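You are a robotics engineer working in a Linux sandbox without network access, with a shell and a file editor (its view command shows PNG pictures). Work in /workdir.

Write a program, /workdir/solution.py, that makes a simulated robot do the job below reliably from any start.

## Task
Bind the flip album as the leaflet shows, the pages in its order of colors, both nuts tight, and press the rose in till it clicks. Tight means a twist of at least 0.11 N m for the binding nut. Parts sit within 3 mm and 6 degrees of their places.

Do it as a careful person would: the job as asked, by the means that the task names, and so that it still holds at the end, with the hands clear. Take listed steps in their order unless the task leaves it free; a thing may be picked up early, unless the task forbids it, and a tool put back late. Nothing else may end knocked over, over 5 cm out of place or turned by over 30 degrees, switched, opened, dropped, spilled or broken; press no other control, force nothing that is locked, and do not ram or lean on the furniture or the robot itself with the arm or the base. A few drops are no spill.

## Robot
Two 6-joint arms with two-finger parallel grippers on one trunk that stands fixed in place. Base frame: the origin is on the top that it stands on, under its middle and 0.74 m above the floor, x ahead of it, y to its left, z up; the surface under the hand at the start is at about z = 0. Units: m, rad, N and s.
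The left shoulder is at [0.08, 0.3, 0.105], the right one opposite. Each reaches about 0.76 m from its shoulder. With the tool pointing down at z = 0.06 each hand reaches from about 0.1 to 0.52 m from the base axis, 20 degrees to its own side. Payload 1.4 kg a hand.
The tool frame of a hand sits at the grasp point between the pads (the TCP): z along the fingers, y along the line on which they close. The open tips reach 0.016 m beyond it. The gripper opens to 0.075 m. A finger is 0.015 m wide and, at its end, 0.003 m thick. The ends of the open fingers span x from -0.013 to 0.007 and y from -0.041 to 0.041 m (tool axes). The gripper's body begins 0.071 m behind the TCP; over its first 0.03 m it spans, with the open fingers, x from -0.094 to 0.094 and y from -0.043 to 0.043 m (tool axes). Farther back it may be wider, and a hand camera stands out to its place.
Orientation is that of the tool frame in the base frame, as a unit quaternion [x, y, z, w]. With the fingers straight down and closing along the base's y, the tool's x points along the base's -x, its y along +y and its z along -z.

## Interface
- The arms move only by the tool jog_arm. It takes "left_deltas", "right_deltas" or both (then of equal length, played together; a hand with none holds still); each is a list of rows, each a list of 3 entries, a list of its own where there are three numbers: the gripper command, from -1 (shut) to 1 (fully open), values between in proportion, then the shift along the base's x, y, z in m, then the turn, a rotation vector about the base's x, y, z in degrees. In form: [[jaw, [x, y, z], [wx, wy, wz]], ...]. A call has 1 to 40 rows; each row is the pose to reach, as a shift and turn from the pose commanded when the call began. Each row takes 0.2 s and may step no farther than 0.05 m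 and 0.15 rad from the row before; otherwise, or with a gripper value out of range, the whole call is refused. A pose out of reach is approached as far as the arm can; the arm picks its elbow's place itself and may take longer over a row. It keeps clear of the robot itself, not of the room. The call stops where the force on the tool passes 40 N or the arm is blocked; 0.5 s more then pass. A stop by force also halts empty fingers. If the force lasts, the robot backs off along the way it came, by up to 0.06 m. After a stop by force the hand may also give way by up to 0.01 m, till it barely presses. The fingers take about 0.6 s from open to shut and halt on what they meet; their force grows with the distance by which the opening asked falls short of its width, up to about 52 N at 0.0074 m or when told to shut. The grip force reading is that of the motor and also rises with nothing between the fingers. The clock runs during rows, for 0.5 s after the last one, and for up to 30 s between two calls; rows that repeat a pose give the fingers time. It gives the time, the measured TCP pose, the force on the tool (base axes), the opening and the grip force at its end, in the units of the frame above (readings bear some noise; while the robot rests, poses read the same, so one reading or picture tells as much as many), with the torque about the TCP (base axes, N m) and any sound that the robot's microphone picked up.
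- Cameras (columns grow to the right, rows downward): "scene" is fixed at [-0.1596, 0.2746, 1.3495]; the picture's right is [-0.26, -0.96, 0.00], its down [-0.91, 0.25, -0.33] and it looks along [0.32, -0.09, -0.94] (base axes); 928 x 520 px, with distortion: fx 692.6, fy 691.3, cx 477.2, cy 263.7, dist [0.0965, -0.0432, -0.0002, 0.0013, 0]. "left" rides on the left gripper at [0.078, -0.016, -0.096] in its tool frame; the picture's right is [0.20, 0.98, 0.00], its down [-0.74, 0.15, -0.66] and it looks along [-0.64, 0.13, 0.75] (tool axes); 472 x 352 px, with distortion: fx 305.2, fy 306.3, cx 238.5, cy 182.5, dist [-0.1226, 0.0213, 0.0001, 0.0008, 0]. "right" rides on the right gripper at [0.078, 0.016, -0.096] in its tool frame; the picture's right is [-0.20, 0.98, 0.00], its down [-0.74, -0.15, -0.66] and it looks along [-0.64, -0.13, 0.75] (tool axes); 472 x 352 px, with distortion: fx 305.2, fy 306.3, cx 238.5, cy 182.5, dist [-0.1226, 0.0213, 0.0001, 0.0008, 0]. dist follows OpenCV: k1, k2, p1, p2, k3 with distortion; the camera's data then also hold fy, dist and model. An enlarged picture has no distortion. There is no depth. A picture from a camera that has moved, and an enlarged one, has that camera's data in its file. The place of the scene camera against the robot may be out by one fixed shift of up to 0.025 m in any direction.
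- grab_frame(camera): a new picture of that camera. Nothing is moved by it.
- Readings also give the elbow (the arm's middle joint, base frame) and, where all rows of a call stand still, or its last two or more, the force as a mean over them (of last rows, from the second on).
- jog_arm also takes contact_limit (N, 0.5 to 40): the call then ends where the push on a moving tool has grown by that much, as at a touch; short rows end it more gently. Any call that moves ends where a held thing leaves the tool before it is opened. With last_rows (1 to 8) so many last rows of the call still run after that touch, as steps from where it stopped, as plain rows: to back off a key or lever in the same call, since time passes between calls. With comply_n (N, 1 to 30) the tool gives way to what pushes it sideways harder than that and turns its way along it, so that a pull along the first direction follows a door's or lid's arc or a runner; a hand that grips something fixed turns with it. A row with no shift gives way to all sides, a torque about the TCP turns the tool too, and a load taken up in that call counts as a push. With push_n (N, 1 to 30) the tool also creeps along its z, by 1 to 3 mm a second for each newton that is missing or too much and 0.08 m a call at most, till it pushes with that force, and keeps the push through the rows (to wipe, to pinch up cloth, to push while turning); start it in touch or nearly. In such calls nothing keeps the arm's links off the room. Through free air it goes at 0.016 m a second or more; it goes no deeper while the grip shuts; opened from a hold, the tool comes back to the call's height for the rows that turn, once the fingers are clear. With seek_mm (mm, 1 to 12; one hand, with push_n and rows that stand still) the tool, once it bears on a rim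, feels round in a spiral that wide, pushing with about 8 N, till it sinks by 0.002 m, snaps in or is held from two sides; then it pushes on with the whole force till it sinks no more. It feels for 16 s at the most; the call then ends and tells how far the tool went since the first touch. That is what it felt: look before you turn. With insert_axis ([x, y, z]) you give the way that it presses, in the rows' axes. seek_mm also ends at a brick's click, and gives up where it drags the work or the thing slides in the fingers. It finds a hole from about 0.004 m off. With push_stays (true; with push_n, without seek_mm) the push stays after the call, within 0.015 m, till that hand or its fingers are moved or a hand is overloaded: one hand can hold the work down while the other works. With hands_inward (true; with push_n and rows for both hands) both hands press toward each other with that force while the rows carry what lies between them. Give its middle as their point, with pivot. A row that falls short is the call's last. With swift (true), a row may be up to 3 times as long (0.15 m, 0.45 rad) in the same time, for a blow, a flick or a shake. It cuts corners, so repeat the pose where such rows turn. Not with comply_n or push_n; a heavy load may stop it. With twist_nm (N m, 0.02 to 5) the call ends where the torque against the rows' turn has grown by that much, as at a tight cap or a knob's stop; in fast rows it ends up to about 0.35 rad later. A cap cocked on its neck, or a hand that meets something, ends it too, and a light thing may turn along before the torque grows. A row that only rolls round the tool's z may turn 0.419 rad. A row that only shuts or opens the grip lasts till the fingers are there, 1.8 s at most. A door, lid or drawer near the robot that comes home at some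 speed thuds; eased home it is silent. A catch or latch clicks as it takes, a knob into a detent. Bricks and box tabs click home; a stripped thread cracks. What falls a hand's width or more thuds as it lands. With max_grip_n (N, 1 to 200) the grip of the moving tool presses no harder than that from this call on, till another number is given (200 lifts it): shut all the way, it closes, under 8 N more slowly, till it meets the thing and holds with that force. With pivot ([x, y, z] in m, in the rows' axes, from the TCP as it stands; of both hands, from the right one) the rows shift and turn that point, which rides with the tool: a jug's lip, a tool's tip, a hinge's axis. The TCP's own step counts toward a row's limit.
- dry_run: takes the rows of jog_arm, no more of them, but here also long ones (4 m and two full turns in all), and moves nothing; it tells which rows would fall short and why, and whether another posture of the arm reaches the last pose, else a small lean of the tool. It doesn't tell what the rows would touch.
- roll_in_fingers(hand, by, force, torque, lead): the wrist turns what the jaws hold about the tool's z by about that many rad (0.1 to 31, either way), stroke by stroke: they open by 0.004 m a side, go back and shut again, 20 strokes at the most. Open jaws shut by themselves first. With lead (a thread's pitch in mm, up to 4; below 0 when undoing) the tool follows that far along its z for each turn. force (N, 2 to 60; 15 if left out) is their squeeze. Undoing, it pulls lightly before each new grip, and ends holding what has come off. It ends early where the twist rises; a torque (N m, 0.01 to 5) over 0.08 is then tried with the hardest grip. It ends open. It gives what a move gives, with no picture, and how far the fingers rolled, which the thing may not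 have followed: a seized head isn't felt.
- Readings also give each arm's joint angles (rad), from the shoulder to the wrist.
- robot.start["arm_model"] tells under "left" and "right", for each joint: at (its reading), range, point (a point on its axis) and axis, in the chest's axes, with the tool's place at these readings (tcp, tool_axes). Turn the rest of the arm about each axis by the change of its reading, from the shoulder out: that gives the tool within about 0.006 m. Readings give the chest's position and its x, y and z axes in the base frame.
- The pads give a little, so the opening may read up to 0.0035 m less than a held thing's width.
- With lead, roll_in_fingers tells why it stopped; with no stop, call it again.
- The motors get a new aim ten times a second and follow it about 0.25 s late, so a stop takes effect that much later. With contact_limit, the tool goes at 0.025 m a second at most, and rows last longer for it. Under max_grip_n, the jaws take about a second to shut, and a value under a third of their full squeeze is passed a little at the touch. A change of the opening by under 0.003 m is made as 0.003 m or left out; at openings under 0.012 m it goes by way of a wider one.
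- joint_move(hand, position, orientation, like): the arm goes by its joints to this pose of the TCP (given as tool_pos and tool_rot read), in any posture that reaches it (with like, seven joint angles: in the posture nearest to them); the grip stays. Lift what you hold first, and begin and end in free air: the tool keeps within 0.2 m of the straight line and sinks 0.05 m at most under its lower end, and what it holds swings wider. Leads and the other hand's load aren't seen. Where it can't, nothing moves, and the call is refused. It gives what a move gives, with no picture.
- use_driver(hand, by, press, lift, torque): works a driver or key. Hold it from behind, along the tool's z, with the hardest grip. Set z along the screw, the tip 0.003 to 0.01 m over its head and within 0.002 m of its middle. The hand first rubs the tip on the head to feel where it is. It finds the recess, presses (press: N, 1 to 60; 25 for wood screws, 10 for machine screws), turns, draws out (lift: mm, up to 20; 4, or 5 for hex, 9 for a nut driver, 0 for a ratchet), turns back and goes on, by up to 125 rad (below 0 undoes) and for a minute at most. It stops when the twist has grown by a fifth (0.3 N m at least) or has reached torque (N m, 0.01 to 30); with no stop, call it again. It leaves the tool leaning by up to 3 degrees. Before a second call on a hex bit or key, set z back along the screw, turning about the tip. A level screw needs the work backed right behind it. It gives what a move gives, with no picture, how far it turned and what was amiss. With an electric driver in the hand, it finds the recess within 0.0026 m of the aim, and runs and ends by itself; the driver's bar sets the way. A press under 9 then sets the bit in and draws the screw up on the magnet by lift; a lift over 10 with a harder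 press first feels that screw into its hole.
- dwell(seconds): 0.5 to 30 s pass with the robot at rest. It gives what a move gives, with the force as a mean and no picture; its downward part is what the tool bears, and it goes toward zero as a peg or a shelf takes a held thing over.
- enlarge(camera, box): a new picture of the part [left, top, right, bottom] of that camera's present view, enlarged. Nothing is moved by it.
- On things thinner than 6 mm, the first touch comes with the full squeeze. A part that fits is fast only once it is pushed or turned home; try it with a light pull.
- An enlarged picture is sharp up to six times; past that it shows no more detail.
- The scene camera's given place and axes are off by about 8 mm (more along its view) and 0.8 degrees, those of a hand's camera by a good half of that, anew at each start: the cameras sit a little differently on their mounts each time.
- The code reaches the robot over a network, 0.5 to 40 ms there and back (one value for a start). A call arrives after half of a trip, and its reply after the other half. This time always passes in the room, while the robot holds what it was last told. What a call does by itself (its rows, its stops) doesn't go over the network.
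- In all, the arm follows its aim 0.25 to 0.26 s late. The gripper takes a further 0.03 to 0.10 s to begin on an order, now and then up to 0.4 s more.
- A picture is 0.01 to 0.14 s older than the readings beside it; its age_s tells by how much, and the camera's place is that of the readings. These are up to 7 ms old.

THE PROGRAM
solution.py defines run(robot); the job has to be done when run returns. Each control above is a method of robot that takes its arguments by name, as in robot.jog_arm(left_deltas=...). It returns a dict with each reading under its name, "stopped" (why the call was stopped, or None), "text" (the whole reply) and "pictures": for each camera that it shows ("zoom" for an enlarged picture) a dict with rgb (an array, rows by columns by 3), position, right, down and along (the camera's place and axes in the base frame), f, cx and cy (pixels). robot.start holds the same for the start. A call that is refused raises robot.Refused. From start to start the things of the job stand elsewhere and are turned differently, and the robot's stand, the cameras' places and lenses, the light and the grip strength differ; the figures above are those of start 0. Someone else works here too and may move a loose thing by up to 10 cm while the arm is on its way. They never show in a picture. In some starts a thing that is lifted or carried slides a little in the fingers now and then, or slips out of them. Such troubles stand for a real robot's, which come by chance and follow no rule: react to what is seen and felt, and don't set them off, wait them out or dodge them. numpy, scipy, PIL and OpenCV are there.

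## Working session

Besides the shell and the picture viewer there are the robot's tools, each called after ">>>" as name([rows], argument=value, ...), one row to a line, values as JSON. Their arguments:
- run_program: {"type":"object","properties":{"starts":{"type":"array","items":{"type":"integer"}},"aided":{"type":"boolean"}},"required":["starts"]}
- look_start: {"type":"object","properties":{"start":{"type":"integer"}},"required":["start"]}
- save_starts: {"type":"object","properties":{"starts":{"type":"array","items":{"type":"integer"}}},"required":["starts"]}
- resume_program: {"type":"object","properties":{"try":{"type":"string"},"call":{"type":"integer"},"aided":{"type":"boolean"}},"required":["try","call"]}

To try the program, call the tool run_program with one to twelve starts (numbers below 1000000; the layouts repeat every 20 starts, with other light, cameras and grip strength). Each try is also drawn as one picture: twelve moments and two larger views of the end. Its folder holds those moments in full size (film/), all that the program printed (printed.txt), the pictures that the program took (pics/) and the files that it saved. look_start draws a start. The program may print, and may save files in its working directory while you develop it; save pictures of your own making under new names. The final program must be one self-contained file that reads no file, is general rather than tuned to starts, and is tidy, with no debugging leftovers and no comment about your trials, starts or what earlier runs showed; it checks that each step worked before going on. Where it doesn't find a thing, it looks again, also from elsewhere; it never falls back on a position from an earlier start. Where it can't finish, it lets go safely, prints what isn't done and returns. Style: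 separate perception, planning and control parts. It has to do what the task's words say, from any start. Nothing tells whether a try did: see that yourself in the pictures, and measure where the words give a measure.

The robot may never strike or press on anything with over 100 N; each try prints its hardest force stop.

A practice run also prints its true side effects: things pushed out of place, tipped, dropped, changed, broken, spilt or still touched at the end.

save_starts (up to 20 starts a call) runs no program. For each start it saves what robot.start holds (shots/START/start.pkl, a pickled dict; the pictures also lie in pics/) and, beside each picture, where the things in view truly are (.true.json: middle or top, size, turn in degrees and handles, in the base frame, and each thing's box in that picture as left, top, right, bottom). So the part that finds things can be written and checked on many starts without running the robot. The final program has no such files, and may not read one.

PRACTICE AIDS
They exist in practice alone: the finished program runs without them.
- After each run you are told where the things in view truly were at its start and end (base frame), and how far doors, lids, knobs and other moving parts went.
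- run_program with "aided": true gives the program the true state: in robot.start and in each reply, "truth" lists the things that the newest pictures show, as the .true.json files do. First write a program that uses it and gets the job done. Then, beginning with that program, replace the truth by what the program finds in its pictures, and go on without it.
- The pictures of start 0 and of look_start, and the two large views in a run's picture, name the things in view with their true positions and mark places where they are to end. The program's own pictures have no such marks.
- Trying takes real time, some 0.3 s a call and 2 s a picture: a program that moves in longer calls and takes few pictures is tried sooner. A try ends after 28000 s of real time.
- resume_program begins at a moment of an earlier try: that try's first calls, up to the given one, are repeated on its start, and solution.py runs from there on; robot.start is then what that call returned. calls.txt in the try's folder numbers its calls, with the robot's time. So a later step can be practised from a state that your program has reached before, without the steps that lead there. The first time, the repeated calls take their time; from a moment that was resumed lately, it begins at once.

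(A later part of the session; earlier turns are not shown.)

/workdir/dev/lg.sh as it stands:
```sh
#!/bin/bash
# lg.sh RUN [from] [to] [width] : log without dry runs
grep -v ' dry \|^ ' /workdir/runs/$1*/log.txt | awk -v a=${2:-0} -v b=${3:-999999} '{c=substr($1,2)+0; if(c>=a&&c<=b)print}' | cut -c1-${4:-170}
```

```bash
cd /workdir && cat src/f_plan.py
```

```text
# ---------------------------------------------------------------------------------------------- planning

SAFE_HEIGHT = 75 * MM
CLEAR_SIGHT = unit(np.array([0.0, -0.2, 1.0]))


class Obstacles:
    """Boxes that the hand keeps clear of, each given by a pose and its two far corners in that frame."""

    def __init__(self, boxes):
        self.frames = np.array([inverse(place) for place, _, _ in boxes])
        low, high = (np.array([box[index] for box in boxes], float) for index in (1, 2))
        self.middles, self.halves = (low + high) / 2, (high - low) / 2

    def clearance(self, points):
        local = np.einsum("bij,nj->bni", self.frames[:, :3, :3], points) + self.frames[:, None, :3, 3]
        outside = np.abs(local - self.middles[:, None]) - self.halves[:, None]
        return float((np.linalg.norm(np.maximum(outside, 0), axis=2) + np.minimum(outside.max(2), 0)).min())


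def joint_line(chain, start, goal, step=0.1):
    count = int(max(np.abs(goal - start).max() / step, length(chain.hand(goal)[:3, 3] - chain.hand(start)[:3, 3]) / 0.03))
    return list(np.linspace(start, goal, count + 2)[1:])


def straight_line(chain, start, goal, step, lever=0.1):
    """Joint angles along a straight line from the joint angles start to the pose goal."""
    first = chain.hand(start)
    count = int(max(length(goal[:3, 3] - first[:3, 3]) / step, length(turn_vector(goal[:3, :3] @ first[:3, :3].T)) / 0.08)) + 1
    path = [start]
    for index in range(1, count + 1):
        path.append(chain.nearest(between(first, goal, index / count), path[-1], lever, spare=0.015)[0])
    return path[1:]


def climb(chain, joints, points, height, outward=0.0):
    """The way up till all points are above a height. Where the arm ends, the hand leans."""
    path = []
    for _ in range(3):
        hand = chain.hand(joints)
        missing = height - lowest(hand, points)
        if missing < 3 * MM:
            break
        way = EZ + turn(EZ * chain.bearing(hand[:3, 3])) @ EX * outward
        path += straight_line(chain, joints, shifted(hand, way * missing), 15 * MM, lever=0.02)
        joints = path[-1]
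    return path


def roll_about(chain, joints, axis, angle, sink):
    """Joint angles that turn the hand, a little lower, clockwise about the vertical through a point of its own frame."""
    hand, path = raised(chain.hand(joints), -sink), [joints]
    point = apply(hand, axis)
    for part in np.linspace(0, angle, int(angle / 0.13) + 2)[1:]:
        rotation = turn(-EZ * part)
        path.append(chain.nearest(pose(rotation, point - rotation @ point) @ hand, path[-1], spare=0.015)[0])
    return path[1:]


def routes(chain, start, goal, points, obstacles, height=SAFE_HEIGHT):
    """Ways up, across and down, the best first. points are those of the hand and its load in the tool's frame."""
    def room(path):
        hands = [chain.hand(joints) for joints in path]
        return min(min(lowest(hand, points) - height + 20 * MM, obstacles.clearance(apply(hand, points))) for hand in hands)

    def way_out(joints, extra, wide):
        hand = chain.hand(joints)
        close = wide and chain.radius(hand[:3, 3]) < 0.2
        path = [joints] + climb(chain, joints, points, height + extra, 0.7 * close)
        if close:
            hand = chain.hand(path[-1])
            path += straight_line(chain, path[-1], pose(hand[:3, :3], chain.around(0.22, chain.bearing(hand[:3, 3]), hand[2, 3])), 20 * MM)
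        return path

    tight = []
    for wide, extra in itertools.product((False, True), (0, 20 * MM, 45 * MM)):
        up, down = way_out(start, extra, wide), way_out(goal, extra, wide)
        middle = (up[-1] + down[-1]) / 2
        over = chain.nearest(pose(chain.hand(middle)[:3, :3], chain.around(0.27, -middle[0], 0.13)), middle, 0.02)[0]
        for across in (joint_line(chain, up[-1], down[-1]),
                       joint_line(chain, up[-1], over) + joint_line(chain, over, down[-1])):
            path, free = up[1:] + across + down[-2::-1], room(across)
            if free > 10 * MM:
                yield path
            else:
                tight.append((free, path))
    for _, path in sorted(tight, key=lambda entry: -entry[0]):
        yield path


def viewpoints(chain, mount, target, distance, roll, obstacles):
    """Joint angles at which the camera sees a target clear of the fingers, the best first."""
    bearing, points = chain.bearing(target), hand_points(FULL_OPENING)
    sight = apply(mount, CLEAR_SIGHT * distance)
    options = [(abs(tilt) + abs(swing) / 2, tilt, swing) for tilt in range(-40, 50, 8) for swing in range(-100, 101, 25)]
    for _, tilt, swing in sorted(options):
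        rotation = hand_rotation(bearing, tilt * DEG) @ turn(-EZ * (roll + swing * DEG))
        hand = pose(rotation, target - rotation @ sight)
        if lowest(hand, points) > SAFE_HEIGHT and obstacles.clearance(apply(hand, points)) > 15 * MM:
            joints = chain.solve(hand, spare=0.06)
            if joints is not None:
                yield joints


class Grip:
    """A way to hold a part: the hand's pose in the part's frame, the jaw's opening before, and the squeeze."""

    def __init__(self, hand, opening, force, cost, room=2.5 * MM):
        self.hand, self.opening, self.force, self.cost, self.room = hand, opening, force, cost, room

    @property
    def pitch(self):
        """The angle between the fingers and the part's own downward direction."""
        return float(np.arccos(np.clip(-self.hand[2, 2], -1, 1)))


def tips_at(rotation, x, y, z):
    """The hand's pose with the middle of its tips over x, y and their lowest corner at z."""
    middle = rotation @ (EZ * TIP)
    return pose(rotation, np.array([x, y, z + TIP_HALF_WIDTH * abs(rotation[2, 0])]) - middle)


def floor_under(thing):
    return MAT_TOP if thing.bottom > MAT_TOP / 2 else 0.0


def board_grips(thing):
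    """Grips across a board's long edges. On a rest the tips reach below it; on the table they touch that."""
    board, grips = thing.model, []
    for (margin, room, penalty), along in itertools.product(((15, 2.5, 0), (8, 1.0, 40), (6, -2.5, 120)), (0, -14, 14, -28, 28)):
        opening = board.width + margin * MM
        for tilt, heading in itertools.product((0, 8, 14, 20, 26, 32, -8, -16, -28), (0, np.pi)):
            hand = tips_at(hand_rotation(heading, tilt * DEG), along * MM, 0, -3.2 * MM)
            lack = max(floor_under(thing) - 1 * MM - lowest(thing.place @ hand, hand_points(opening)), 0)
            if lack < board.thickness + 2 * MM:
                grips.append(Grip(raised(hand, lack), opening, 12, abs(tilt - 3) + 1.5 * abs(along) + penalty, room * MM))
    return grips


def turned_grips(thing, chain, view):
    """Grips across a round part's waist. They cost less the more they run along its axis and the freer they land."""
    part, axis, grips = thing.model, thing.place[:3, 2], []
    lean, bearing = np.arctan2(axis[1], axis[0]), chain.bearing(thing.position)
    headings = (lean, lean + np.pi) if abs(axis[2]) < np.cos(10 * DEG) else bearing + np.arange(-120, 121, 15) * DEG
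    for heading, tilt, (margin, penalty) in itertools.product(headings, range(-40, 41, 5), ((14, 0), (8, 10))):
        rotation, opening = hand_rotation(heading, tilt * DEG), part.width + margin * MM
        hand, points = pose(rotation, thing.position - rotation[:, 2] * (TIP - part.depth)), hand_points(opening)
        lack = max(thing.bottom + 3 * MM - lowest(hand, points), 0)
        if lack < 4 * MM:
            hand = shifted(hand, -rotation[:, 2] * lack / abs(rotation[2, 2]))
            grip = Grip(inverse(thing.place) @ hand, opening, 14, penalty + abs(wrap(heading - bearing)) * 2, 1.5 * MM)
            grip.cost += grip.pitch / DEG
            if view is not None:
                low = apply(hand, points)
                low = low[(low[:, 2] < thing.bottom + 18 * MM) & ~view.covers(apply(thing.place, part.points), low)]
                grip.cost += 4 * view.clutter(low).sum() if len(low) else 0
            grips.append(grip)
    return grips


def backed_off(hand, distance):
    """A pose on the way in to another: between straight above it and straight behind it."""
    return shifted(hand, unit(EZ - hand[:3, 2]) * distance)


def can_work_at(chain, hand, opening, obstacles, lift=15 * MM, room=2.5 * MM):
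    """Joint angles for a pose from which the hand can also rise straight, or None."""
    if obstacles.clearance(apply(hand, hand_points(opening))) < room:
        return None
    joints = chain.solve(hand, spare=0.05)
    if joints is None or chain.nearest(raised(hand, lift), joints, spare=0.04)[1] > 0.3 * MM:
        return None
    return joints


def spots_for(thing, giver, taker, obstacles, keep_off):
    """Level poses on the table, clear of known things, for one arm to put a thing and one to take it; the best first."""
    footprint = thing.model.points * (1, 1, 0) + EZ * 10 * MM
    spots = []
    for x, y in itertools.product(np.arange(0.08, 0.42, 0.02), np.arange(-0.14, 0.62, 0.02)):
        point = np.array([x, y, 0])
        strain = max(giver.radius(point) - 0.38, 0) + max(taker.radius(point) - 0.35, 0) + max(0.24 - length(point), 0)
        if giver.radius(point) > 0.2 and 0.2 < taker.radius(point) < 0.42 and strain < 0.12 and length((point - keep_off)[:2]) > 0.11:
            for yaw in (0, 45, 90, 135) if isinstance(thing, Flat) else (0,):
                spot = flat_pose(x, y, 0, yaw * DEG)
                room = min(obstacles.clearance(apply(spot, footprint)), 40 * MM)
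                if room > 18 * MM:
                    spots.append((length(point - thing.position) / 2 + 3 * strain - 5 * room, spot))
    return [spot for _, spot in sorted(spots, key=lambda entry: entry[0])]


def ways_to_set_down(thing, grip, spot):
    """Poses of a held thing on a spot, the most upright first."""
    if isinstance(thing, Flat):
        return [spot, spot @ flat_pose(0, 0, 0, np.pi)]
    rotations = [hand_rotation(heading * DEG, tilt * DEG) @ grip.hand[:3, :3].T for tilt in range(-40, 41, 5) for heading in range(0, 360, 30)]
    rotations = [rotation for rotation in rotations if tilt_of(rotation) < max(tilt_of(thing.place) + 3 * DEG, 8 * DEG)]
    return [pose(rotation, (*spot[:2, 3], thing.model.standing(rotation, spot[2, 3]))) for rotation in sorted(rotations, key=tilt_of)]


def album_site(world, chain):
    """On the mat between the page rests, with the spine away from the arm."""
    pages = np.mean([thing.position for thing in world.things if thing.name in PAGE_ORDER + ("front",)], 0)
    spacers = np.mean([thing.position for thing in world.named("spacer")], 0)
    site = pages + unit(pages - spacers) * 68 * MM
    return flat_pose(site[0], site[1], MAT_TOP, chain.bearing(site) - np.pi / 2)
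```

>>> run_program(starts=[0,1,2,3,4,5,6,7,8,9,10,11], aided=true)

```text
start 0: the program ran to its end; ended at 1013 s after 879 calls; force stops 0; side effects: none; picture: runs/039_start0/film.png
truly, at the start (base frame, m): back cover middle [0.164, 0.191, 0.031], turned 152.0 degrees; spacer strip middle [0.435, 0.306, 0.017], turned 0.0 degrees; album page middle [0.34, 0.031, 0.019], turned -90.0 degrees; spacer strip middle [0.435, 0.263, 0.017], turned 0.0 degrees; album page middle [0.254, 0.401, 0.019], turned -90.0 degrees; spacer strip middle [0.435, 0.22, 0.017], turned 0.0 degrees; album page middle [0.426, 0.031, 0.019], turned -90.0 degrees; spacer strip middle [0.435, 0.177, 0.017], turned 0.0 degrees; album page middle [0.426, 0.401, 0.019], turned -90.0 degrees; spacer strip middle [0.435, 0.134, 0.017], turned 0.0 degrees; album page middle [0.254, 0.031, 0.017], turned -90.0 degrees; front cover middle [0.34, 0.405, 0.017], turned -90.0 degrees; binding nut middle [0.365, -0.126, 0.015], turned -45.0 degrees; binding nut middle [0.336, -0.183, 0.01], turned 19.0 degrees; paper rose middle [0.207, 0.57, 0.016], turned 97.0 degrees; spacer rest middle [0.435, 0.22, 0.011], turned -90.0 degrees
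truly, at the end (base frame, m): back cover middle [0.275, 0.214, 0.033], turned -128.0 degrees; spacer strip middle [0.292, 0.201, 0.012], turned -128.0 degrees; album page middle [0.273, 0.21, 0.017], turned -127.0 degrees; spacer strip middle [0.292, 0.201, 0.019], turned -127.0 degrees; album page middle [0.273, 0.21, 0.024], turned -128.0 degrees; spacer strip middle [0.292, 0.201, 0.026], turned -128.0 degrees; album page middle [0.273, 0.211, 0.031], turned -128.0 degrees; spacer strip middle [0.292, 0.201, 0.033], turned -128.0 degrees; album page middle [0.273, 0.211, 0.038], turned -127.0 degrees; spacer strip middle [0.291, 0.202, 0.04], turned -127.0 degrees; album page middle [0.273, 0.211, 0.043], turned -128.0 degrees; front cover middle [0.276, 0.214, 0.047], turned -127.0 degrees; binding nut middle [0.319, 0.237, 0.058], turned 158.0 degrees; binding nut middle [0.336, -0.183, 0.01], turned 19.0 degrees; paper rose middle [0.207, 0.57, 0.016], turned 97.0 degrees; spacer rest middle [0.435, 0.22, 0.011], turned -90.0 degrees
rewing(self.work, hole).fasten()
    ~~~~~~~~~~~~~~~~~~~~~~~~~~~~~~~~^^
  File "solution.py", line 2289, in fasten
    self.screw_down()
    ~~~~~~~~~~~~~~~^^
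  File "solution.py", line 2282, in screw_down
    raise Unfinished("the nut does not get tight")
sol.Unfinished: the nut does not get tight

start 1: the program ran to its end; ended at 1100 s after 854 calls; force stops 0; side effects: none; picture: runs/039_start1/film.png
truly, at the start (base frame, m): back cover middle [0.273, 0.188, 0.033], turned -81.0 degrees; spacer strip middle [0.435, 0.249, 0.017], turned -1.0 degrees; album page middle [0.335, -0.024, 0.019], turned -91.0 degrees; spacer strip middle [0.434, 0.206, 0.017], turned -1.0 degrees; album page middle [0.256, 0.347, 0.019], turned -91.0 degrees; spacer strip middle [0.433, 0.163, 0.017], turned -1.0 degrees; album page middle [0.421, -0.026, 0.019], turned -91.0 degrees; spacer strip middle [0.433, 0.12, 0.017], turned -1.0 degrees; album page middle [0.428, 0.344, 0.019], turned -91.0 degrees; spacer strip middle [0.432, 0.077, 0.017], turned -1.0 degrees; album page middle [0.249, -0.023, 0.017], turned -91.0 degrees; front cover middle [0.342, 0.35, 0.017], turned -91.0 degrees; binding nut middle [0.368, -0.17, 0.015], turned 46.0 degrees; binding nut middle [0.204, -0.192, 0.015], turned -62.0 degrees; paper rose middle [0.387, 0.513, 0.016], turned -135.0 degrees; page rest middle [0.342, 0.35, 0.011], turned -91.0 degrees
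truly, at the end (base frame, m): back cover middle [0.263, 0.159, 0.033], turned -133.0 degrees; album page middle [0.261, 0.157, 0.017], turned -132.0 degrees; spacer strip middle [0.278, 0.146, 0.019], turned -133.0 degrees; album page middle [0.261, 0.156, 0.024], turned -132.0 degrees; spacer strip middle [0.278, 0.146, 0.026], turned -133.0 degrees; album page middle [0.26, 0.157, 0.031], turned -133.0 degrees; spacer strip middle [0.279, 0.146, 0.033], turned -133.0 degrees; album page middle [0.261, 0.157, 0.038], turned -133.0 degrees; spacer strip middle [0.279, 0.146, 0.04], turned -133.0 degrees; album page middle [0.261, 0.157, 0.043], turned -133.0 degrees; front cover middle [0.264, 0.16, 0.047], turned -133.0 degrees; binding nut middle [0.248, 0.113, 0.058], turned 55.0 degrees; binding nut middle [0.309, 0.179, 0.058], turned -30.0 degrees; paper rose middle [0.229, 0.137, 0.055], turned 25.0 degrees; page rest middle [0.342, 0.35, 0.011], turned -91.0 degrees; spacer rest middle [0.433, 0.163, 0.011], turned -91.0 degrees
DONE

start 2: the program ran to its end; ended at 918 s after 744 calls; force stops 0; side effects: none; picture: runs/039_start2/film.png
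truly, at the start (base frame, m): back cover middle [0.233, 0.209, 0.033], turned -174.0 degrees; spacer strip middle [0.426, 0.26, 0.017], turned 1.0 degrees; album page middle [0.336, -0.016, 0.019], turned -89.0 degrees; spacer strip middle [0.426, 0.217, 0.017], turned 1.0 degrees; album page middle [0.243, 0.352, 0.019], turned -89.0 degrees; spacer strip middle [0.427, 0.174, 0.017], turned 1.0 degrees; album page middle [0.422, -0.015, 0.019], turned -89.0 degrees; spacer strip middle [0.428, 0.131, 0.017], turned 1.0 degrees; album page middle [0.415, 0.355, 0.019], turned -89.0 degrees; spacer strip middle [0.429, 0.088, 0.017], turned 1.0 degrees; album page middle [0.25, -0.018, 0.017], turned -89.0 degrees; front cover middle [0.329, 0.358, 0.017], turned -89.0 degrees; binding nut middle [0.213, -0.184, 0.015], turned 172.0 degrees; binding nut middle [0.157, -0.075, 0.009], turned 24.0 degrees; page rest middle [0.329, 0.358, 0.011], turned -89.0 degrees; spacer rest middle [0.427, 0.174, 0.011], turned -89.0 degrees
truly, at the end (base frame, m): back cover middle [0.253, 0.17, 0.033], turned -131.0 degrees; spacer strip middle [0.269, 0.157, 0.012], turned -131.0 degrees; album page middle [0.251, 0.168, 0.018], turned -131.0 degrees; spacer strip middle [0.269, 0.158, 0.019], turned -131.0 degrees; album page middle [0.251, 0.168, 0.024], turned -131.0 degrees; spacer strip middle [0.269, 0.157, 0.026], turned -131.0 degrees; album page middle [0.251, 0.168, 0.031], turned -131.0 degrees; spacer strip middle [0.269, 0.158, 0.033], turned -131.0 degrees; album page middle [0.251, 0.168, 0.038], turned -131.0 degrees; spacer strip middle [0.269, 0.158, 0.04], turned -131.0 degrees; album page middle [0.251, 0.168, 0.043], turned -131.0 degrees; front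 cover middle [0.254, 0.171, 0.047], turned -131.0 degrees; binding nut middle [0.286, 0.041, 0.015], turned 47.0 degrees; binding nut middle [0.298, 0.191, 0.058], turned 2.0 degrees; page rest middle [0.329, 0.358, 0.011], turned -89.0 degrees; spacer rest middle [0.427, 0.174, 0.011], turned -89.0 degrees
^^^^^^^^^^^^^^^^^^^^^^^^^^^^^^^^^^^^^^^^^^^^^^^
  File "solution.py", line 1928, in bring
    self.rearrange(thing)
    ~~~~~~~~~~~~~~^^^^^^^
  File "solution.py", line 1920, in rearrange
    raise Unfinished(f"no way to take hold of the {thing.name}")
sol.Unfinished: no way to take hold of the nut

start 3: the program ran to its end; ended at 1315 s after 1023 calls; force stops 0; side effects: none; picture: runs/039_start3/film.png
truly, at the start (base frame, m): back cover middle [0.179, 0.131, 0.032], turned 152.0 degrees; spacer strip middle [0.431, 0.252, 0.017], turned 0.0 degrees; album page middle [0.335, -0.023, 0.019], turned -90.0 degrees; spacer strip middle [0.431, 0.209, 0.017], turned 0.0 degrees; album page middle [0.251, 0.347, 0.019], turned -90.0 degrees; spacer strip middle [0.431, 0.166, 0.017], turned 0.0 degrees; album page middle [0.421, -0.023, 0.019], turned -90.0 degrees; spacer strip middle [0.431, 0.123, 0.017], turned 0.0 degrees; album page middle [0.423, 0.347, 0.019], turned -90.0 degrees; spacer strip middle [0.431, 0.08, 0.017], turned 0.0 degrees; album page middle [0.249, -0.023, 0.017], turned -90.0 degrees; front cover middle [0.337, 0.351, 0.017], turned -90.0 degrees; binding nut middle [0.271, -0.162, 0.015], turned -56.0 degrees; binding nut middle [0.189, -0.178, 0.015], turned 178.0 degrees; paper rose middle [0.332, 0.437, 0.016], turned 60.0 degrees; page rest middle [0.337, 0.351, 0.011], turned -90.0 degrees
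truly, at the end (base frame, m): back cover middle [0.262, 0.168, 0.033], turned -130.0 degrees; album page middle [0.259, 0.166, 0.017], turned -131.0 degrees; album page middle [0.259, 0.165, 0.024], turned -130.0 degrees; album page middle [0.26, 0.166, 0.031], turned -131.0 degrees; album page middle [0.26, 0.165, 0.038], turned -131.0 degrees; album page middle [0.26, 0.165, 0.043], turned -131.0 degrees; front cover middle [0.262, 0.168, 0.047], turned -131.0 degrees; binding nut middle [0.248, 0.121, 0.058], turned -12.0 degrees; binding nut middle [0.306, 0.189, 0.058], turned 64.0 degrees; paper rose middle [0.198, 0.168, 0.016], turned 99.0 degrees; page rest middle [0.337, 0.351, 0.011], turned -90.0 degrees; spacer rest middle [0.431, 0.166, 0.011], turned -90.0 degrees; project board middle [0.471, 0.165, 0.003], turned -90.0 degrees; rose holder middle [0.297, 0.481, 0.013], turned -90.0 degrees; leaflet middle [0.652, 0.165, 0.139], turned -90.0 degrees; page rest middle [0.335, -0.019, 0.011], turned -90.0 degrees
^^^^^^^^^^^^^^^^^^^^^^^^^^^^^^^^^^^^^^^^^^^^^^
  File "solution.py", line 1928, in bring
    self.rearrange(thing)
    ~~~~~~~~~~~~~~^^^^^^^
  File "solution.py", line 1920, in rearrange
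    raise Unfinished(f"no way to take hold of the {thing.name}")
sol.Unfinished: no way to take hold of the rose

start 4: the program ran to its end; ended at 567 s after 482 calls; force stops 0; side effects: none; picture: runs/039_start4/film.png
truly, at the start (base frame, m): back cover middle [0.142, 0.178, 0.03], turned 19.0 degrees; spacer strip middle [0.439, 0.256, 0.017], turned -1.0 degrees; album page middle [0.339, -0.017, 0.019], turned -91.0 degrees; spacer strip middle [0.439, 0.213, 0.017], turned -1.0 degrees; album page middle [0.261, 0.355, 0.019], turned -91.0 degrees; spacer strip middle [0.438, 0.17, 0.017], turned -1.0 degrees; album page middle [0.425, -0.019, 0.019], turned -91.0 degrees; spacer strip middle [0.437, 0.127, 0.017], turned -1.0 degrees; album page middle [0.433, 0.351, 0.019], turned -91.0 degrees; spacer strip middle [0.436, 0.084, 0.017], turned -1.0 degrees; album page middle [0.253, -0.015, 0.017], turned -91.0 degrees; front cover middle [0.347, 0.357, 0.017], turned -91.0 degrees; binding nut middle [0.105, -0.169, 0.009], turned 59.0 degrees; binding nut middle [0.285, -0.121, 0.015], turned 119.0 degrees; paper rose middle [0.359, 0.364, 0.029], turned 99.0 degrees; page rest middle [0.347, 0.357, 0.011], turned -91.0 degrees
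truly, at the end (base frame, m): back cover middle [0.268, 0.178, 0.033], turned -118.0 degrees; album page middle [0.266, 0.175, 0.018], turned -118.0 degrees; album page middle [0.267, 0.174, 0.025], turned -118.0 degrees; album page middle [0.266, 0.175, 0.032], turned -118.0 degrees; album page middle [0.266, 0.174, 0.039], turned -118.0 degrees; spacer strip middle [0.286, 0.169, 0.04], turned -118.0 degrees; album page middle [0.253, -0.015, 0.017], turned -91.0 degrees; front cover middle [0.347, 0.357, 0.017], turned -91.0 degrees; binding nut middle [0.105, -0.169, 0.009], turned 59.0 degrees; binding nut middle [0.285, -0.121, 0.015], turned 119.0 degrees; paper rose middle [0.363, 0.361, 0.029], turned 94.0 degrees; page rest middle [0.347, 0.357, 0.011], turned -91.0 degrees; spacer rest middle [0.438, 0.17, 0.011], turned -91.0 degrees; project board middle [0.478, 0.169, 0.003], turned -91.0 degrees; rose holder middle [0.309, 0.488, 0.013], turned -91.0 degrees; leaflet middle [0.658, 0.166, 0.139], turned -91.0 degrees
^^^^^^^^^^^^^^^^^^^^^^^^^^^^^^^^^^^^^^^^^^^^
  File "solution.py", line 1928, in bring
    self.rearrange(thing)
    ~~~~~~~~~~~~~~^^^^^^^
  File "solution.py", line 1920, in rearrange
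    raise Unfinished(f"no way to take hold of the {thing.name}")
sol.Unfinished: no way to take hold of the spacer

start 5: the program ran to its end; ended at 190 s after 194 calls; force stops 0; side effects: none; picture: runs/039_start5/film.png
truly, at the start (base frame, m): back cover middle [0.219, 0.189, 0.033], turned 104.0 degrees; spacer strip middle [0.428, 0.311, 0.017], turned 1.0 degrees; album page middle [0.336, 0.035, 0.019], turned -89.0 degrees; spacer strip middle [0.428, 0.268, 0.017], turned 1.0 degrees; album page middle [0.246, 0.404, 0.019], turned -89.0 degrees; spacer strip middle [0.429, 0.225, 0.017], turned 1.0 degrees; album page middle [0.422, 0.036, 0.019], turned -89.0 degrees; spacer strip middle [0.429, 0.182, 0.017], turned 1.0 degrees; album page middle [0.418, 0.406, 0.019], turned -89.0 degrees; spacer strip middle [0.43, 0.139, 0.017], turned 1.0 degrees; album page middle [0.25, 0.034, 0.017], turned -89.0 degrees; front cover middle [0.332, 0.409, 0.017], turned -89.0 degrees; binding nut middle [0.434, -0.069, 0.015], turned -70.0 degrees; binding nut middle [0.189, -0.119, 0.015], turned 114.0 degrees; paper rose middle [0.186, 0.472, 0.016], turned 177.0 degrees; spacer rest middle [0.429, 0.225, 0.011], turned -89.0 degrees
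truly, at the end (base frame, m): back cover middle [0.219, 0.189, 0.033], turned 104.0 degrees; spacer strip middle [0.428, 0.311, 0.017], turned 1.0 degrees; album page middle [0.336, 0.035, 0.019], turned -89.0 degrees; spacer strip middle [0.428, 0.268, 0.017], turned 1.0 degrees; album page middle [0.246, 0.404, 0.019], turned -89.0 degrees; spacer strip middle [0.429, 0.225, 0.017], turned 1.0 degrees; album page middle [0.422, 0.036, 0.019], turned -89.0 degrees; spacer strip middle [0.429, 0.182, 0.017], turned 1.0 degrees; album page middle [0.418, 0.406, 0.019], turned -89.0 degrees; spacer strip middle [0.43, 0.139, 0.017], turned 1.0 degrees; album page middle [0.25, 0.034, 0.017], turned -89.0 degrees; front cover middle [0.332, 0.409, 0.017], turned -89.0 degrees; binding nut middle [0.434, -0.069, 0.015], turned -70.0 degrees; binding nut middle [0.189, -0.119, 0.015], turned 114.0 degrees; paper rose middle [0.186, 0.472, 0.016], turned 177.0 degrees; spacer rest middle [0.429, 0.225, 0.011], turned -89.0 degrees
1718, in survey
    self.locate(thing, [twin.position for twin in self.world.named(name)])
    ~~~~~~~~~~~^^^^^^^^^^^^^^^^^^^^^^^^^^^^^^^^^^^^^^^^^^^^^^^^^^^^^^^^^^^
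  File "solution.py", line 1686, in locate
    raise Unfinished(f"cannot find the {thing.name}")
sol.Unfinished: cannot find the back

start 6: the program ran to its end; ended at 1262 s after 990 calls; force stops 0; side effects: none; picture: runs/039_start6/film.png
truly, at the start (base frame, m): back cover middle [0.162, 0.193, 0.031], turned -153.0 degrees; spacer strip middle [0.432, 0.257, 0.017], turned 0.0 degrees; album page middle [0.338, -0.018, 0.019], turned -90.0 degrees; spacer strip middle [0.432, 0.214, 0.017], turned 0.0 degrees; album page middle [0.25, 0.352, 0.019], turned -90.0 degrees; spacer strip middle [0.432, 0.171, 0.017], turned 0.0 degrees; album page middle [0.424, -0.018, 0.019], turned -90.0 degrees; spacer strip middle [0.432, 0.128, 0.017], turned 0.0 degrees; album page middle [0.422, 0.352, 0.019], turned -90.0 degrees; spacer strip middle [0.432, 0.085, 0.017], turned 0.0 degrees; album page middle [0.252, -0.018, 0.017], turned -90.0 degrees; front cover middle [0.336, 0.356, 0.017], turned -90.0 degrees; binding nut middle [0.225, -0.243, 0.011], turned -28.0 degrees; binding nut middle [0.353, -0.21, 0.015], turned 174.0 degrees; paper rose middle [0.34, 0.455, 0.016], turned -116.0 degrees; page rest middle [0.336, 0.356, 0.011], turned -90.0 degrees
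truly, at the end (base frame, m): back cover middle [0.256, 0.17, 0.033], turned -133.0 degrees; album page middle [0.254, 0.167, 0.017], turned -133.0 degrees; spacer strip middle [0.271, 0.156, 0.019], turned -133.0 degrees; album page middle [0.254, 0.167, 0.024], turned -133.0 degrees; spacer strip middle [0.271, 0.156, 0.026], turned -133.0 degrees; album page middle [0.254, 0.167, 0.031], turned -133.0 degrees; spacer strip middle [0.271, 0.156, 0.033], turned -134.0 degrees; album page middle [0.253, 0.167, 0.038], turned -133.0 degrees; spacer strip middle [0.27, 0.156, 0.04], turned -134.0 degrees; album page middle [0.254, 0.167, 0.043], turned -133.0 degrees; front cover middle [0.256, 0.17, 0.047], turned -133.0 degrees; binding nut middle [0.301, 0.189, 0.058], turned 152.0 degrees; binding nut middle [0.24, 0.123, 0.058], turned 28.0 degrees; paper rose middle [0.221, 0.148, 0.055], turned 55.0 degrees; page rest middle [0.336, 0.356, 0.011], turned -90.0 degrees; spacer rest middle [0.432, 0.172, 0.011], turned -90.0 degrees
DONE

start 7: the program ran to its end; ended at 1505 s after 1183 calls; force stops 0; side effects: none; picture: runs/039_start7/film.png
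truly, at the start (base frame, m): back cover middle [0.192, 0.156, 0.033], turned 136.0 degrees; spacer strip middle [0.424, 0.26, 0.017], turned 0.0 degrees; album page middle [0.328, -0.015, 0.019], turned -90.0 degrees; spacer strip middle [0.424, 0.217, 0.017], turned 0.0 degrees; album page middle [0.243, 0.355, 0.019], turned -90.0 degrees; spacer strip middle [0.424, 0.174, 0.017], turned 0.0 degrees; spacer strip middle [0.424, 0.131, 0.017], turned 0.0 degrees; album page middle [0.415, 0.355, 0.019], turned -90.0 degrees; spacer strip middle [0.424, 0.088, 0.017], turned 0.0 degrees; album page middle [0.242, -0.015, 0.017], turned -90.0 degrees; front cover middle [0.329, 0.359, 0.017], turned -90.0 degrees; binding nut middle [0.381, -0.146, 0.015], turned -55.0 degrees; binding nut middle [0.185, -0.165, 0.015], turned -35.0 degrees; paper rose middle [0.493, 0.383, 0.016], turned -131.0 degrees; page rest middle [0.329, 0.359, 0.011], turned -90.0 degrees; spacer rest middle [0.424, 0.174, 0.011], turned -90.0 degrees
truly, at the end (base frame, m): back cover middle [0.254, 0.18, 0.033], turned -133.0 degrees; spacer strip middle [0.27, 0.167, 0.012], turned -133.0 degrees; album page middle [0.252, 0.178, 0.017], turned -133.0 degrees; spacer strip middle [0.269, 0.166, 0.019], turned -133.0 degrees; album page middle [0.252, 0.177, 0.024], turned -132.0 degrees; spacer strip middle [0.27, 0.167, 0.026], turned -132.0 degrees; album page middle [0.252, 0.178, 0.031], turned -133.0 degrees; spacer strip middle [0.27, 0.167, 0.033], turned -132.0 degrees; album page middle [0.252, 0.178, 0.038], turned -133.0 degrees; spacer strip middle [0.269, 0.167, 0.04], turned -132.0 degrees; album page middle [0.252, 0.178, 0.043], turned -133.0 degrees; front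 cover middle [0.254, 0.181, 0.047], turned -133.0 degrees; binding nut middle [0.239, 0.134, 0.058], turned 41.0 degrees; binding nut middle [0.3, 0.2, 0.058], turned 35.0 degrees; paper rose middle [0.22, 0.158, 0.055], turned 34.0 degrees; page rest middle [0.329, 0.359, 0.011], turned -90.0 degrees
DONE

start 8: the program ran to its end; ended at 259 s after 204 calls; force stops 0; side effects: none; picture: runs/039_start8/film.png
truly, at the start (base frame, m): back cover middle [0.215, 0.177, 0.033], turned 5.0 degrees; spacer strip middle [0.385, 0.306, 0.017], turned 0.0 degrees; album page middle [0.29, 0.031, 0.019], turned -90.0 degrees; spacer strip middle [0.385, 0.263, 0.017], turned 0.0 degrees; album page middle [0.204, 0.401, 0.019], turned -90.0 degrees; spacer strip middle [0.385, 0.22, 0.017], turned 0.0 degrees; album page middle [0.376, 0.031, 0.019], turned -90.0 degrees; spacer strip middle [0.385, 0.177, 0.017], turned 0.0 degrees; album page middle [0.376, 0.401, 0.019], turned -90.0 degrees; spacer strip middle [0.385, 0.134, 0.017], turned 0.0 degrees; album page middle [0.204, 0.031, 0.017], turned -90.0 degrees; front cover middle [0.29, 0.405, 0.017], turned -90.0 degrees; binding nut middle [0.143, -0.144, 0.015], turned -127.0 degrees; binding nut middle [0.107, -0.056, 0.009], turned 64.0 degrees; paper rose middle [0.144, 0.462, 0.016], turned -54.0 degrees; spacer rest middle [0.385, 0.22, 0.011], turned -90.0 degrees
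truly, at the end (base frame, m): back cover middle [0.219, 0.223, 0.033], turned -116.0 degrees; spacer strip middle [0.237, 0.214, 0.012], turned -116.0 degrees; album page middle [0.29, 0.031, 0.019], turned -90.0 degrees; spacer strip middle [0.385, 0.263, 0.017], turned 0.0 degrees; album page middle [0.204, 0.401, 0.019], turned -90.0 degrees; spacer strip middle [0.385, 0.22, 0.017], turned 0.0 degrees; album page middle [0.376, 0.031, 0.019], turned -90.0 degrees; spacer strip middle [0.385, 0.177, 0.017], turned 0.0 degrees; album page middle [0.376, 0.401, 0.019], turned -90.0 degrees; spacer strip middle [0.385, 0.134, 0.017], turned 0.0 degrees; album page middle [0.204, 0.031, 0.017], turned -90.0 degrees; front cover middle [0.29, 0.405, 0.017], turned -90.0 degrees; binding nut middle [0.143, -0.144, 0.015], turned -127.0 degrees; binding nut middle [0.107, -0.056, 0.009], turned 64.0 degrees; paper rose middle [0.144, 0.462, 0.016], turned -54.0 degrees; spacer rest middle [0.385, 0.22, 0.011], turned -90.0 degrees
^^^^^^^^^^^^^^^^^^^^^^^^^^^^^^^^^^^^^^^^^^^^
  File "solution.py", line 1928, in bring
    self.rearrange(thing)
    ~~~~~~~~~~~~~~^^^^^^^
  File "solution.py", line 1920, in rearrange
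    raise Unfinished(f"no way to take hold of the {thing.name}")
sol.Unfinished: no way to take hold of the spacer

start 9: the program ran to its end; ended at 1195 s after 951 calls; force stops 0; side effects: none; picture: runs/039_start9/film.png
truly, at the start (base frame, m): back cover middle [0.265, 0.217, 0.033], turned -57.0 degrees; spacer strip middle [0.44, 0.301, 0.017], turned -1.0 degrees; album page middle [0.342, 0.027, 0.019], turned -91.0 degrees; spacer strip middle [0.44, 0.258, 0.017], turned -1.0 degrees; album page middle [0.26, 0.398, 0.019], turned -91.0 degrees; spacer strip middle [0.439, 0.215, 0.017], turned -1.0 degrees; album page middle [0.428, 0.026, 0.019], turned -91.0 degrees; spacer strip middle [0.439, 0.172, 0.017], turned -1.0 degrees; album page middle [0.432, 0.396, 0.019], turned -91.0 degrees; spacer strip middle [0.438, 0.129, 0.017], turned -1.0 degrees; album page middle [0.256, 0.028, 0.017], turned -91.0 degrees; front cover middle [0.346, 0.401, 0.017], turned -91.0 degrees; binding nut middle [0.1, -0.025, 0.009], turned 0.0 degrees; binding nut middle [0.284, -0.069, 0.015], turned 15.0 degrees; paper rose middle [0.323, 0.648, 0.011], turned 58.0 degrees; spacer rest middle [0.439, 0.215, 0.011], turned -91.0 degrees
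truly, at the end (base frame, m): back cover middle [0.274, 0.214, 0.033], turned -118.0 degrees; album page middle [0.272, 0.21, 0.017], turned -118.0 degrees; album page middle [0.273, 0.21, 0.024], turned -118.0 degrees; album page middle [0.273, 0.211, 0.031], turned -118.0 degrees; album page middle [0.273, 0.21, 0.038], turned -118.0 degrees; album page middle [0.273, 0.211, 0.043], turned -118.0 degrees; front cover middle [0.275, 0.214, 0.047], turned -118.0 degrees; binding nut middle [0.313, 0.244, 0.058], turned 122.0 degrees; binding nut middle [0.271, 0.164, 0.058], turned -22.0 degrees; paper rose middle [0.247, 0.588, 0.017], turned -104.0 degrees; spacer rest middle [0.439, 0.215, 0.011], turned -91.0 degrees; page rest middle [0.346, 0.401, 0.011], turned -91.0 degrees; project board middle [0.479, 0.215, 0.003], turned -91.0 degrees; leaflet middle [0.66, 0.213, 0.139], turned -91.0 degrees; rose holder middle [0.307, 0.532, 0.013], turned -91.0 degrees; page rest middle [0.342, 0.031, 0.011], turned -91.0 degrees
^^^^^^^^^^^^^^^^^^^^^^^^^^^^^^^^^^^^^^^^^^^^^^
  File "solution.py", line 1928, in bring
    self.rearrange(thing)
    ~~~~~~~~~~~~~~^^^^^^^
  File "solution.py", line 1920, in rearrange
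    raise Unfinished(f"no way to take hold of the {thing.name}")
sol.Unfinished: no way to take hold of the rose

start 10: the program ran to its end; ended at 1252 s after 965 calls; force stops 0; side effects: none; picture: runs/039_start10/film.png
truly, at the start (base frame, m): back cover middle [0.18, 0.143, 0.032], turned 148.0 degrees; spacer strip middle [0.435, 0.256, 0.017], turned 0.0 degrees; album page middle [0.34, -0.019, 0.019], turned -90.0 degrees; spacer strip middle [0.435, 0.213, 0.017], turned 0.0 degrees; album page middle [0.254, 0.351, 0.019], turned -90.0 degrees; spacer strip middle [0.435, 0.17, 0.017], turned 0.0 degrees; album page middle [0.426, -0.019, 0.019], turned -90.0 degrees; spacer strip middle [0.435, 0.127, 0.017], turned 0.0 degrees; album page middle [0.426, 0.351, 0.019], turned -90.0 degrees; spacer strip middle [0.435, 0.084, 0.017], turned 0.0 degrees; album page middle [0.254, -0.019, 0.017], turned -90.0 degrees; front cover middle [0.34, 0.355, 0.017], turned -90.0 degrees; binding nut middle [0.205, -0.211, 0.015], turned -21.0 degrees; binding nut middle [0.141, -0.092, 0.009], turned -31.0 degrees; paper rose middle [0.224, 0.481, 0.016], turned -125.0 degrees; page rest middle [0.34, 0.355, 0.011], turned -90.0 degrees
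truly, at the end (base frame, m): back cover middle [0.271, 0.168, 0.033], turned -116.0 degrees; spacer strip middle [0.29, 0.159, 0.012], turned -116.0 degrees; album page middle [0.269, 0.165, 0.017], turned -116.0 degrees; spacer strip middle [0.29, 0.159, 0.019], turned -116.0 degrees; album page middle [0.27, 0.165, 0.024], turned -116.0 degrees; spacer strip middle [0.29, 0.159, 0.026], turned -116.0 degrees; album page middle [0.269, 0.166, 0.031], turned -117.0 degrees; spacer strip middle [0.289, 0.16, 0.033], turned -116.0 degrees; album page middle [0.269, 0.165, 0.038], turned -117.0 degrees; spacer strip middle [0.289, 0.16, 0.04], turned -117.0 degrees; album page middle [0.27, 0.165, 0.043], turned -116.0 degrees; front cover middle [0.272, 0.169, 0.047], turned -116.0 degrees; binding nut middle [0.269, 0.119, 0.058], turned -144.0 degrees; binding nut middle [0.309, 0.2, 0.058], turned 10.0 degrees; paper rose middle [0.245, 0.137, 0.055], turned 39.0 degrees; page rest middle [0.34, 0.355, 0.011], turned -90.0 degrees
DONE

start 11: the program ran to its end; ended at 1946 s after 3120 calls; force stops 0; side effects: none; picture: runs/039_start11/film.png
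truly, at the start (base frame, m): back cover middle [0.176, 0.191, 0.031], turned -28.0 degrees; spacer strip middle [0.446, 0.251, 0.017], turned -1.0 degrees; album page middle [0.345, -0.021, 0.019], turned -91.0 degrees; spacer strip middle [0.445, 0.208, 0.017], turned -1.0 degrees; album page middle [0.268, 0.351, 0.019], turned -91.0 degrees; spacer strip middle [0.444, 0.165, 0.017], turned -1.0 degrees; album page middle [0.431, -0.023, 0.019], turned -91.0 degrees; spacer strip middle [0.443, 0.122, 0.017], turned -1.0 degrees; album page middle [0.44, 0.346, 0.019], turned -91.0 degrees; spacer strip middle [0.442, 0.079, 0.017], turned -1.0 degrees; album page middle [0.259, -0.019, 0.017], turned -91.0 degrees; front cover middle [0.354, 0.353, 0.017], turned -91.0 degrees; binding nut middle [0.201, -0.19, 0.015], turned 76.0 degrees; paper rose middle [0.218, 0.46, 0.016], turned -35.0 degrees; page rest middle [0.354, 0.353, 0.011], turned -91.0 degrees; spacer rest middle [0.444, 0.165, 0.011], turned -91.0 degrees
truly, at the end (base frame, m): back cover middle [0.26, 0.172, 0.033], turned -130.0 degrees; album page middle [0.258, 0.169, 0.017], turned -130.0 degrees; album page middle [0.257, 0.169, 0.024], turned -130.0 degrees; album page middle [0.257, 0.17, 0.031], turned -130.0 degrees; album page middle [0.257, 0.17, 0.038], turned -130.0 degrees; album page middle [0.258, 0.17, 0.043], turned -130.0 degrees; front cover middle [0.26, 0.173, 0.047], turned -130.0 degrees; binding nut middle [0.246, 0.125, 0.058], turned 103.0 degrees; binding nut middle [0.304, 0.194, 0.058], turned -32.0 degrees; paper rose middle [0.173, 0.473, 0.01], turned -105.0 degrees; page rest middle [0.354, 0.352, 0.011], turned -91.0 degrees; spacer rest middle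 [0.444, 0.165, 0.011], turned -91.0 degrees; project board middle [0.484, 0.164, 0.003], turned -91.0 degrees; rose holder middle [0.318, 0.483, 0.013], turned -92.0 degrees; leaflet middle [0.665, 0.16, 0.139], turned -91.0 degrees; page rest middle [0.345, -0.017, 0.011], turned -91.0 degrees
d(thing, foot))
                       ^^^^^^^^^^^^^^^^^^^^^^^^^^^^^^^^^^^^^^^^^^^^^^^^^^^^^^^^^^^^^^^^^^^^^^^^^^^^^^^^^^^^^^^^^^^^^^^^^^^
  File "solution.py", line 1931, in bring
    raise Unfinished(f"the {thing.name} does not get to its place")
sol.Unfinished: the rose does not get to its place
```

```bash
cd /workdir; cp -r src bak/src_02; for s in 0 1 2 3 4 5 6 7 8 9 10 11; do echo "== $s: $(grep -c . runs/039_start$s/log.txt) $(grep -c MISSED runs/039_start$s/log.txt) missed $(grep -c SETBACK runs/039_start$s/log.txt) setbacks $(grep -c 'PRESS' runs/039_start$s/log.txt) press"; done; dev/lg.sh 039_start0 | grep -n 'checkpoint' | tail -25 | cut -c1-60 | tr '\n' ';'
```

```text
== 0: 899 3 missed 0 setbacks 0 press
== 1: 363 2 missed 0 setbacks 0 press
== 2: 311 1 missed 1 setbacks 1 press
== 3: 425 3 missed 1 setbacks 2 press
== 4: 194 2 missed 6 setbacks 1 press
== 5: 65 0 missed 0 setbacks 0 press
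== 6: 408 1 missed 3 setbacks 1 press
== 7: 475 4 missed 10 setbacks 0 press
== 8: 139 0 missed 0 setbacks 3 press
== 9: 1015 7 missed 2 setbacks 0 press
== 10: 393 3 missed 2 setbacks 0 press
== 11: 810 17 missed 16 setbacks 0 press
331:c421 == checkpoint stack the spacer;361:c446 == checkpoint stack the purple page;387:c471 == checkpoint stack the front cover;415:c498 == checkpoint tighten a nut;464:c539 == checkpoint nut on;472:c546 == checkpoint stroke;484:c556 == checkpoint stroke;497:c567 == checkpoint stroke;510:c578 == checkpoint stroke;522:c588 == checkpoint stroke;535:c599 == checkpoint stroke;548:c610 == checkpoint stroke;570:c626 == checkpoint stroke;591:c641 == checkpoint stroke;613:c657 == checkpoint stroke;641:c682 == checkpoint stroke;666:c703 == checkpoint stroke;689:c723 == checkpoint stroke;713:c744 == checkpoint stroke;736:c764 == checkpoint stroke;758:c783 == checkpoint stroke;781:c803 == checkpoint stroke;803:c822 == checkpoint stroke;826:c842 == checkpoint stroke;849:c862 == checkpoint stroke;
```

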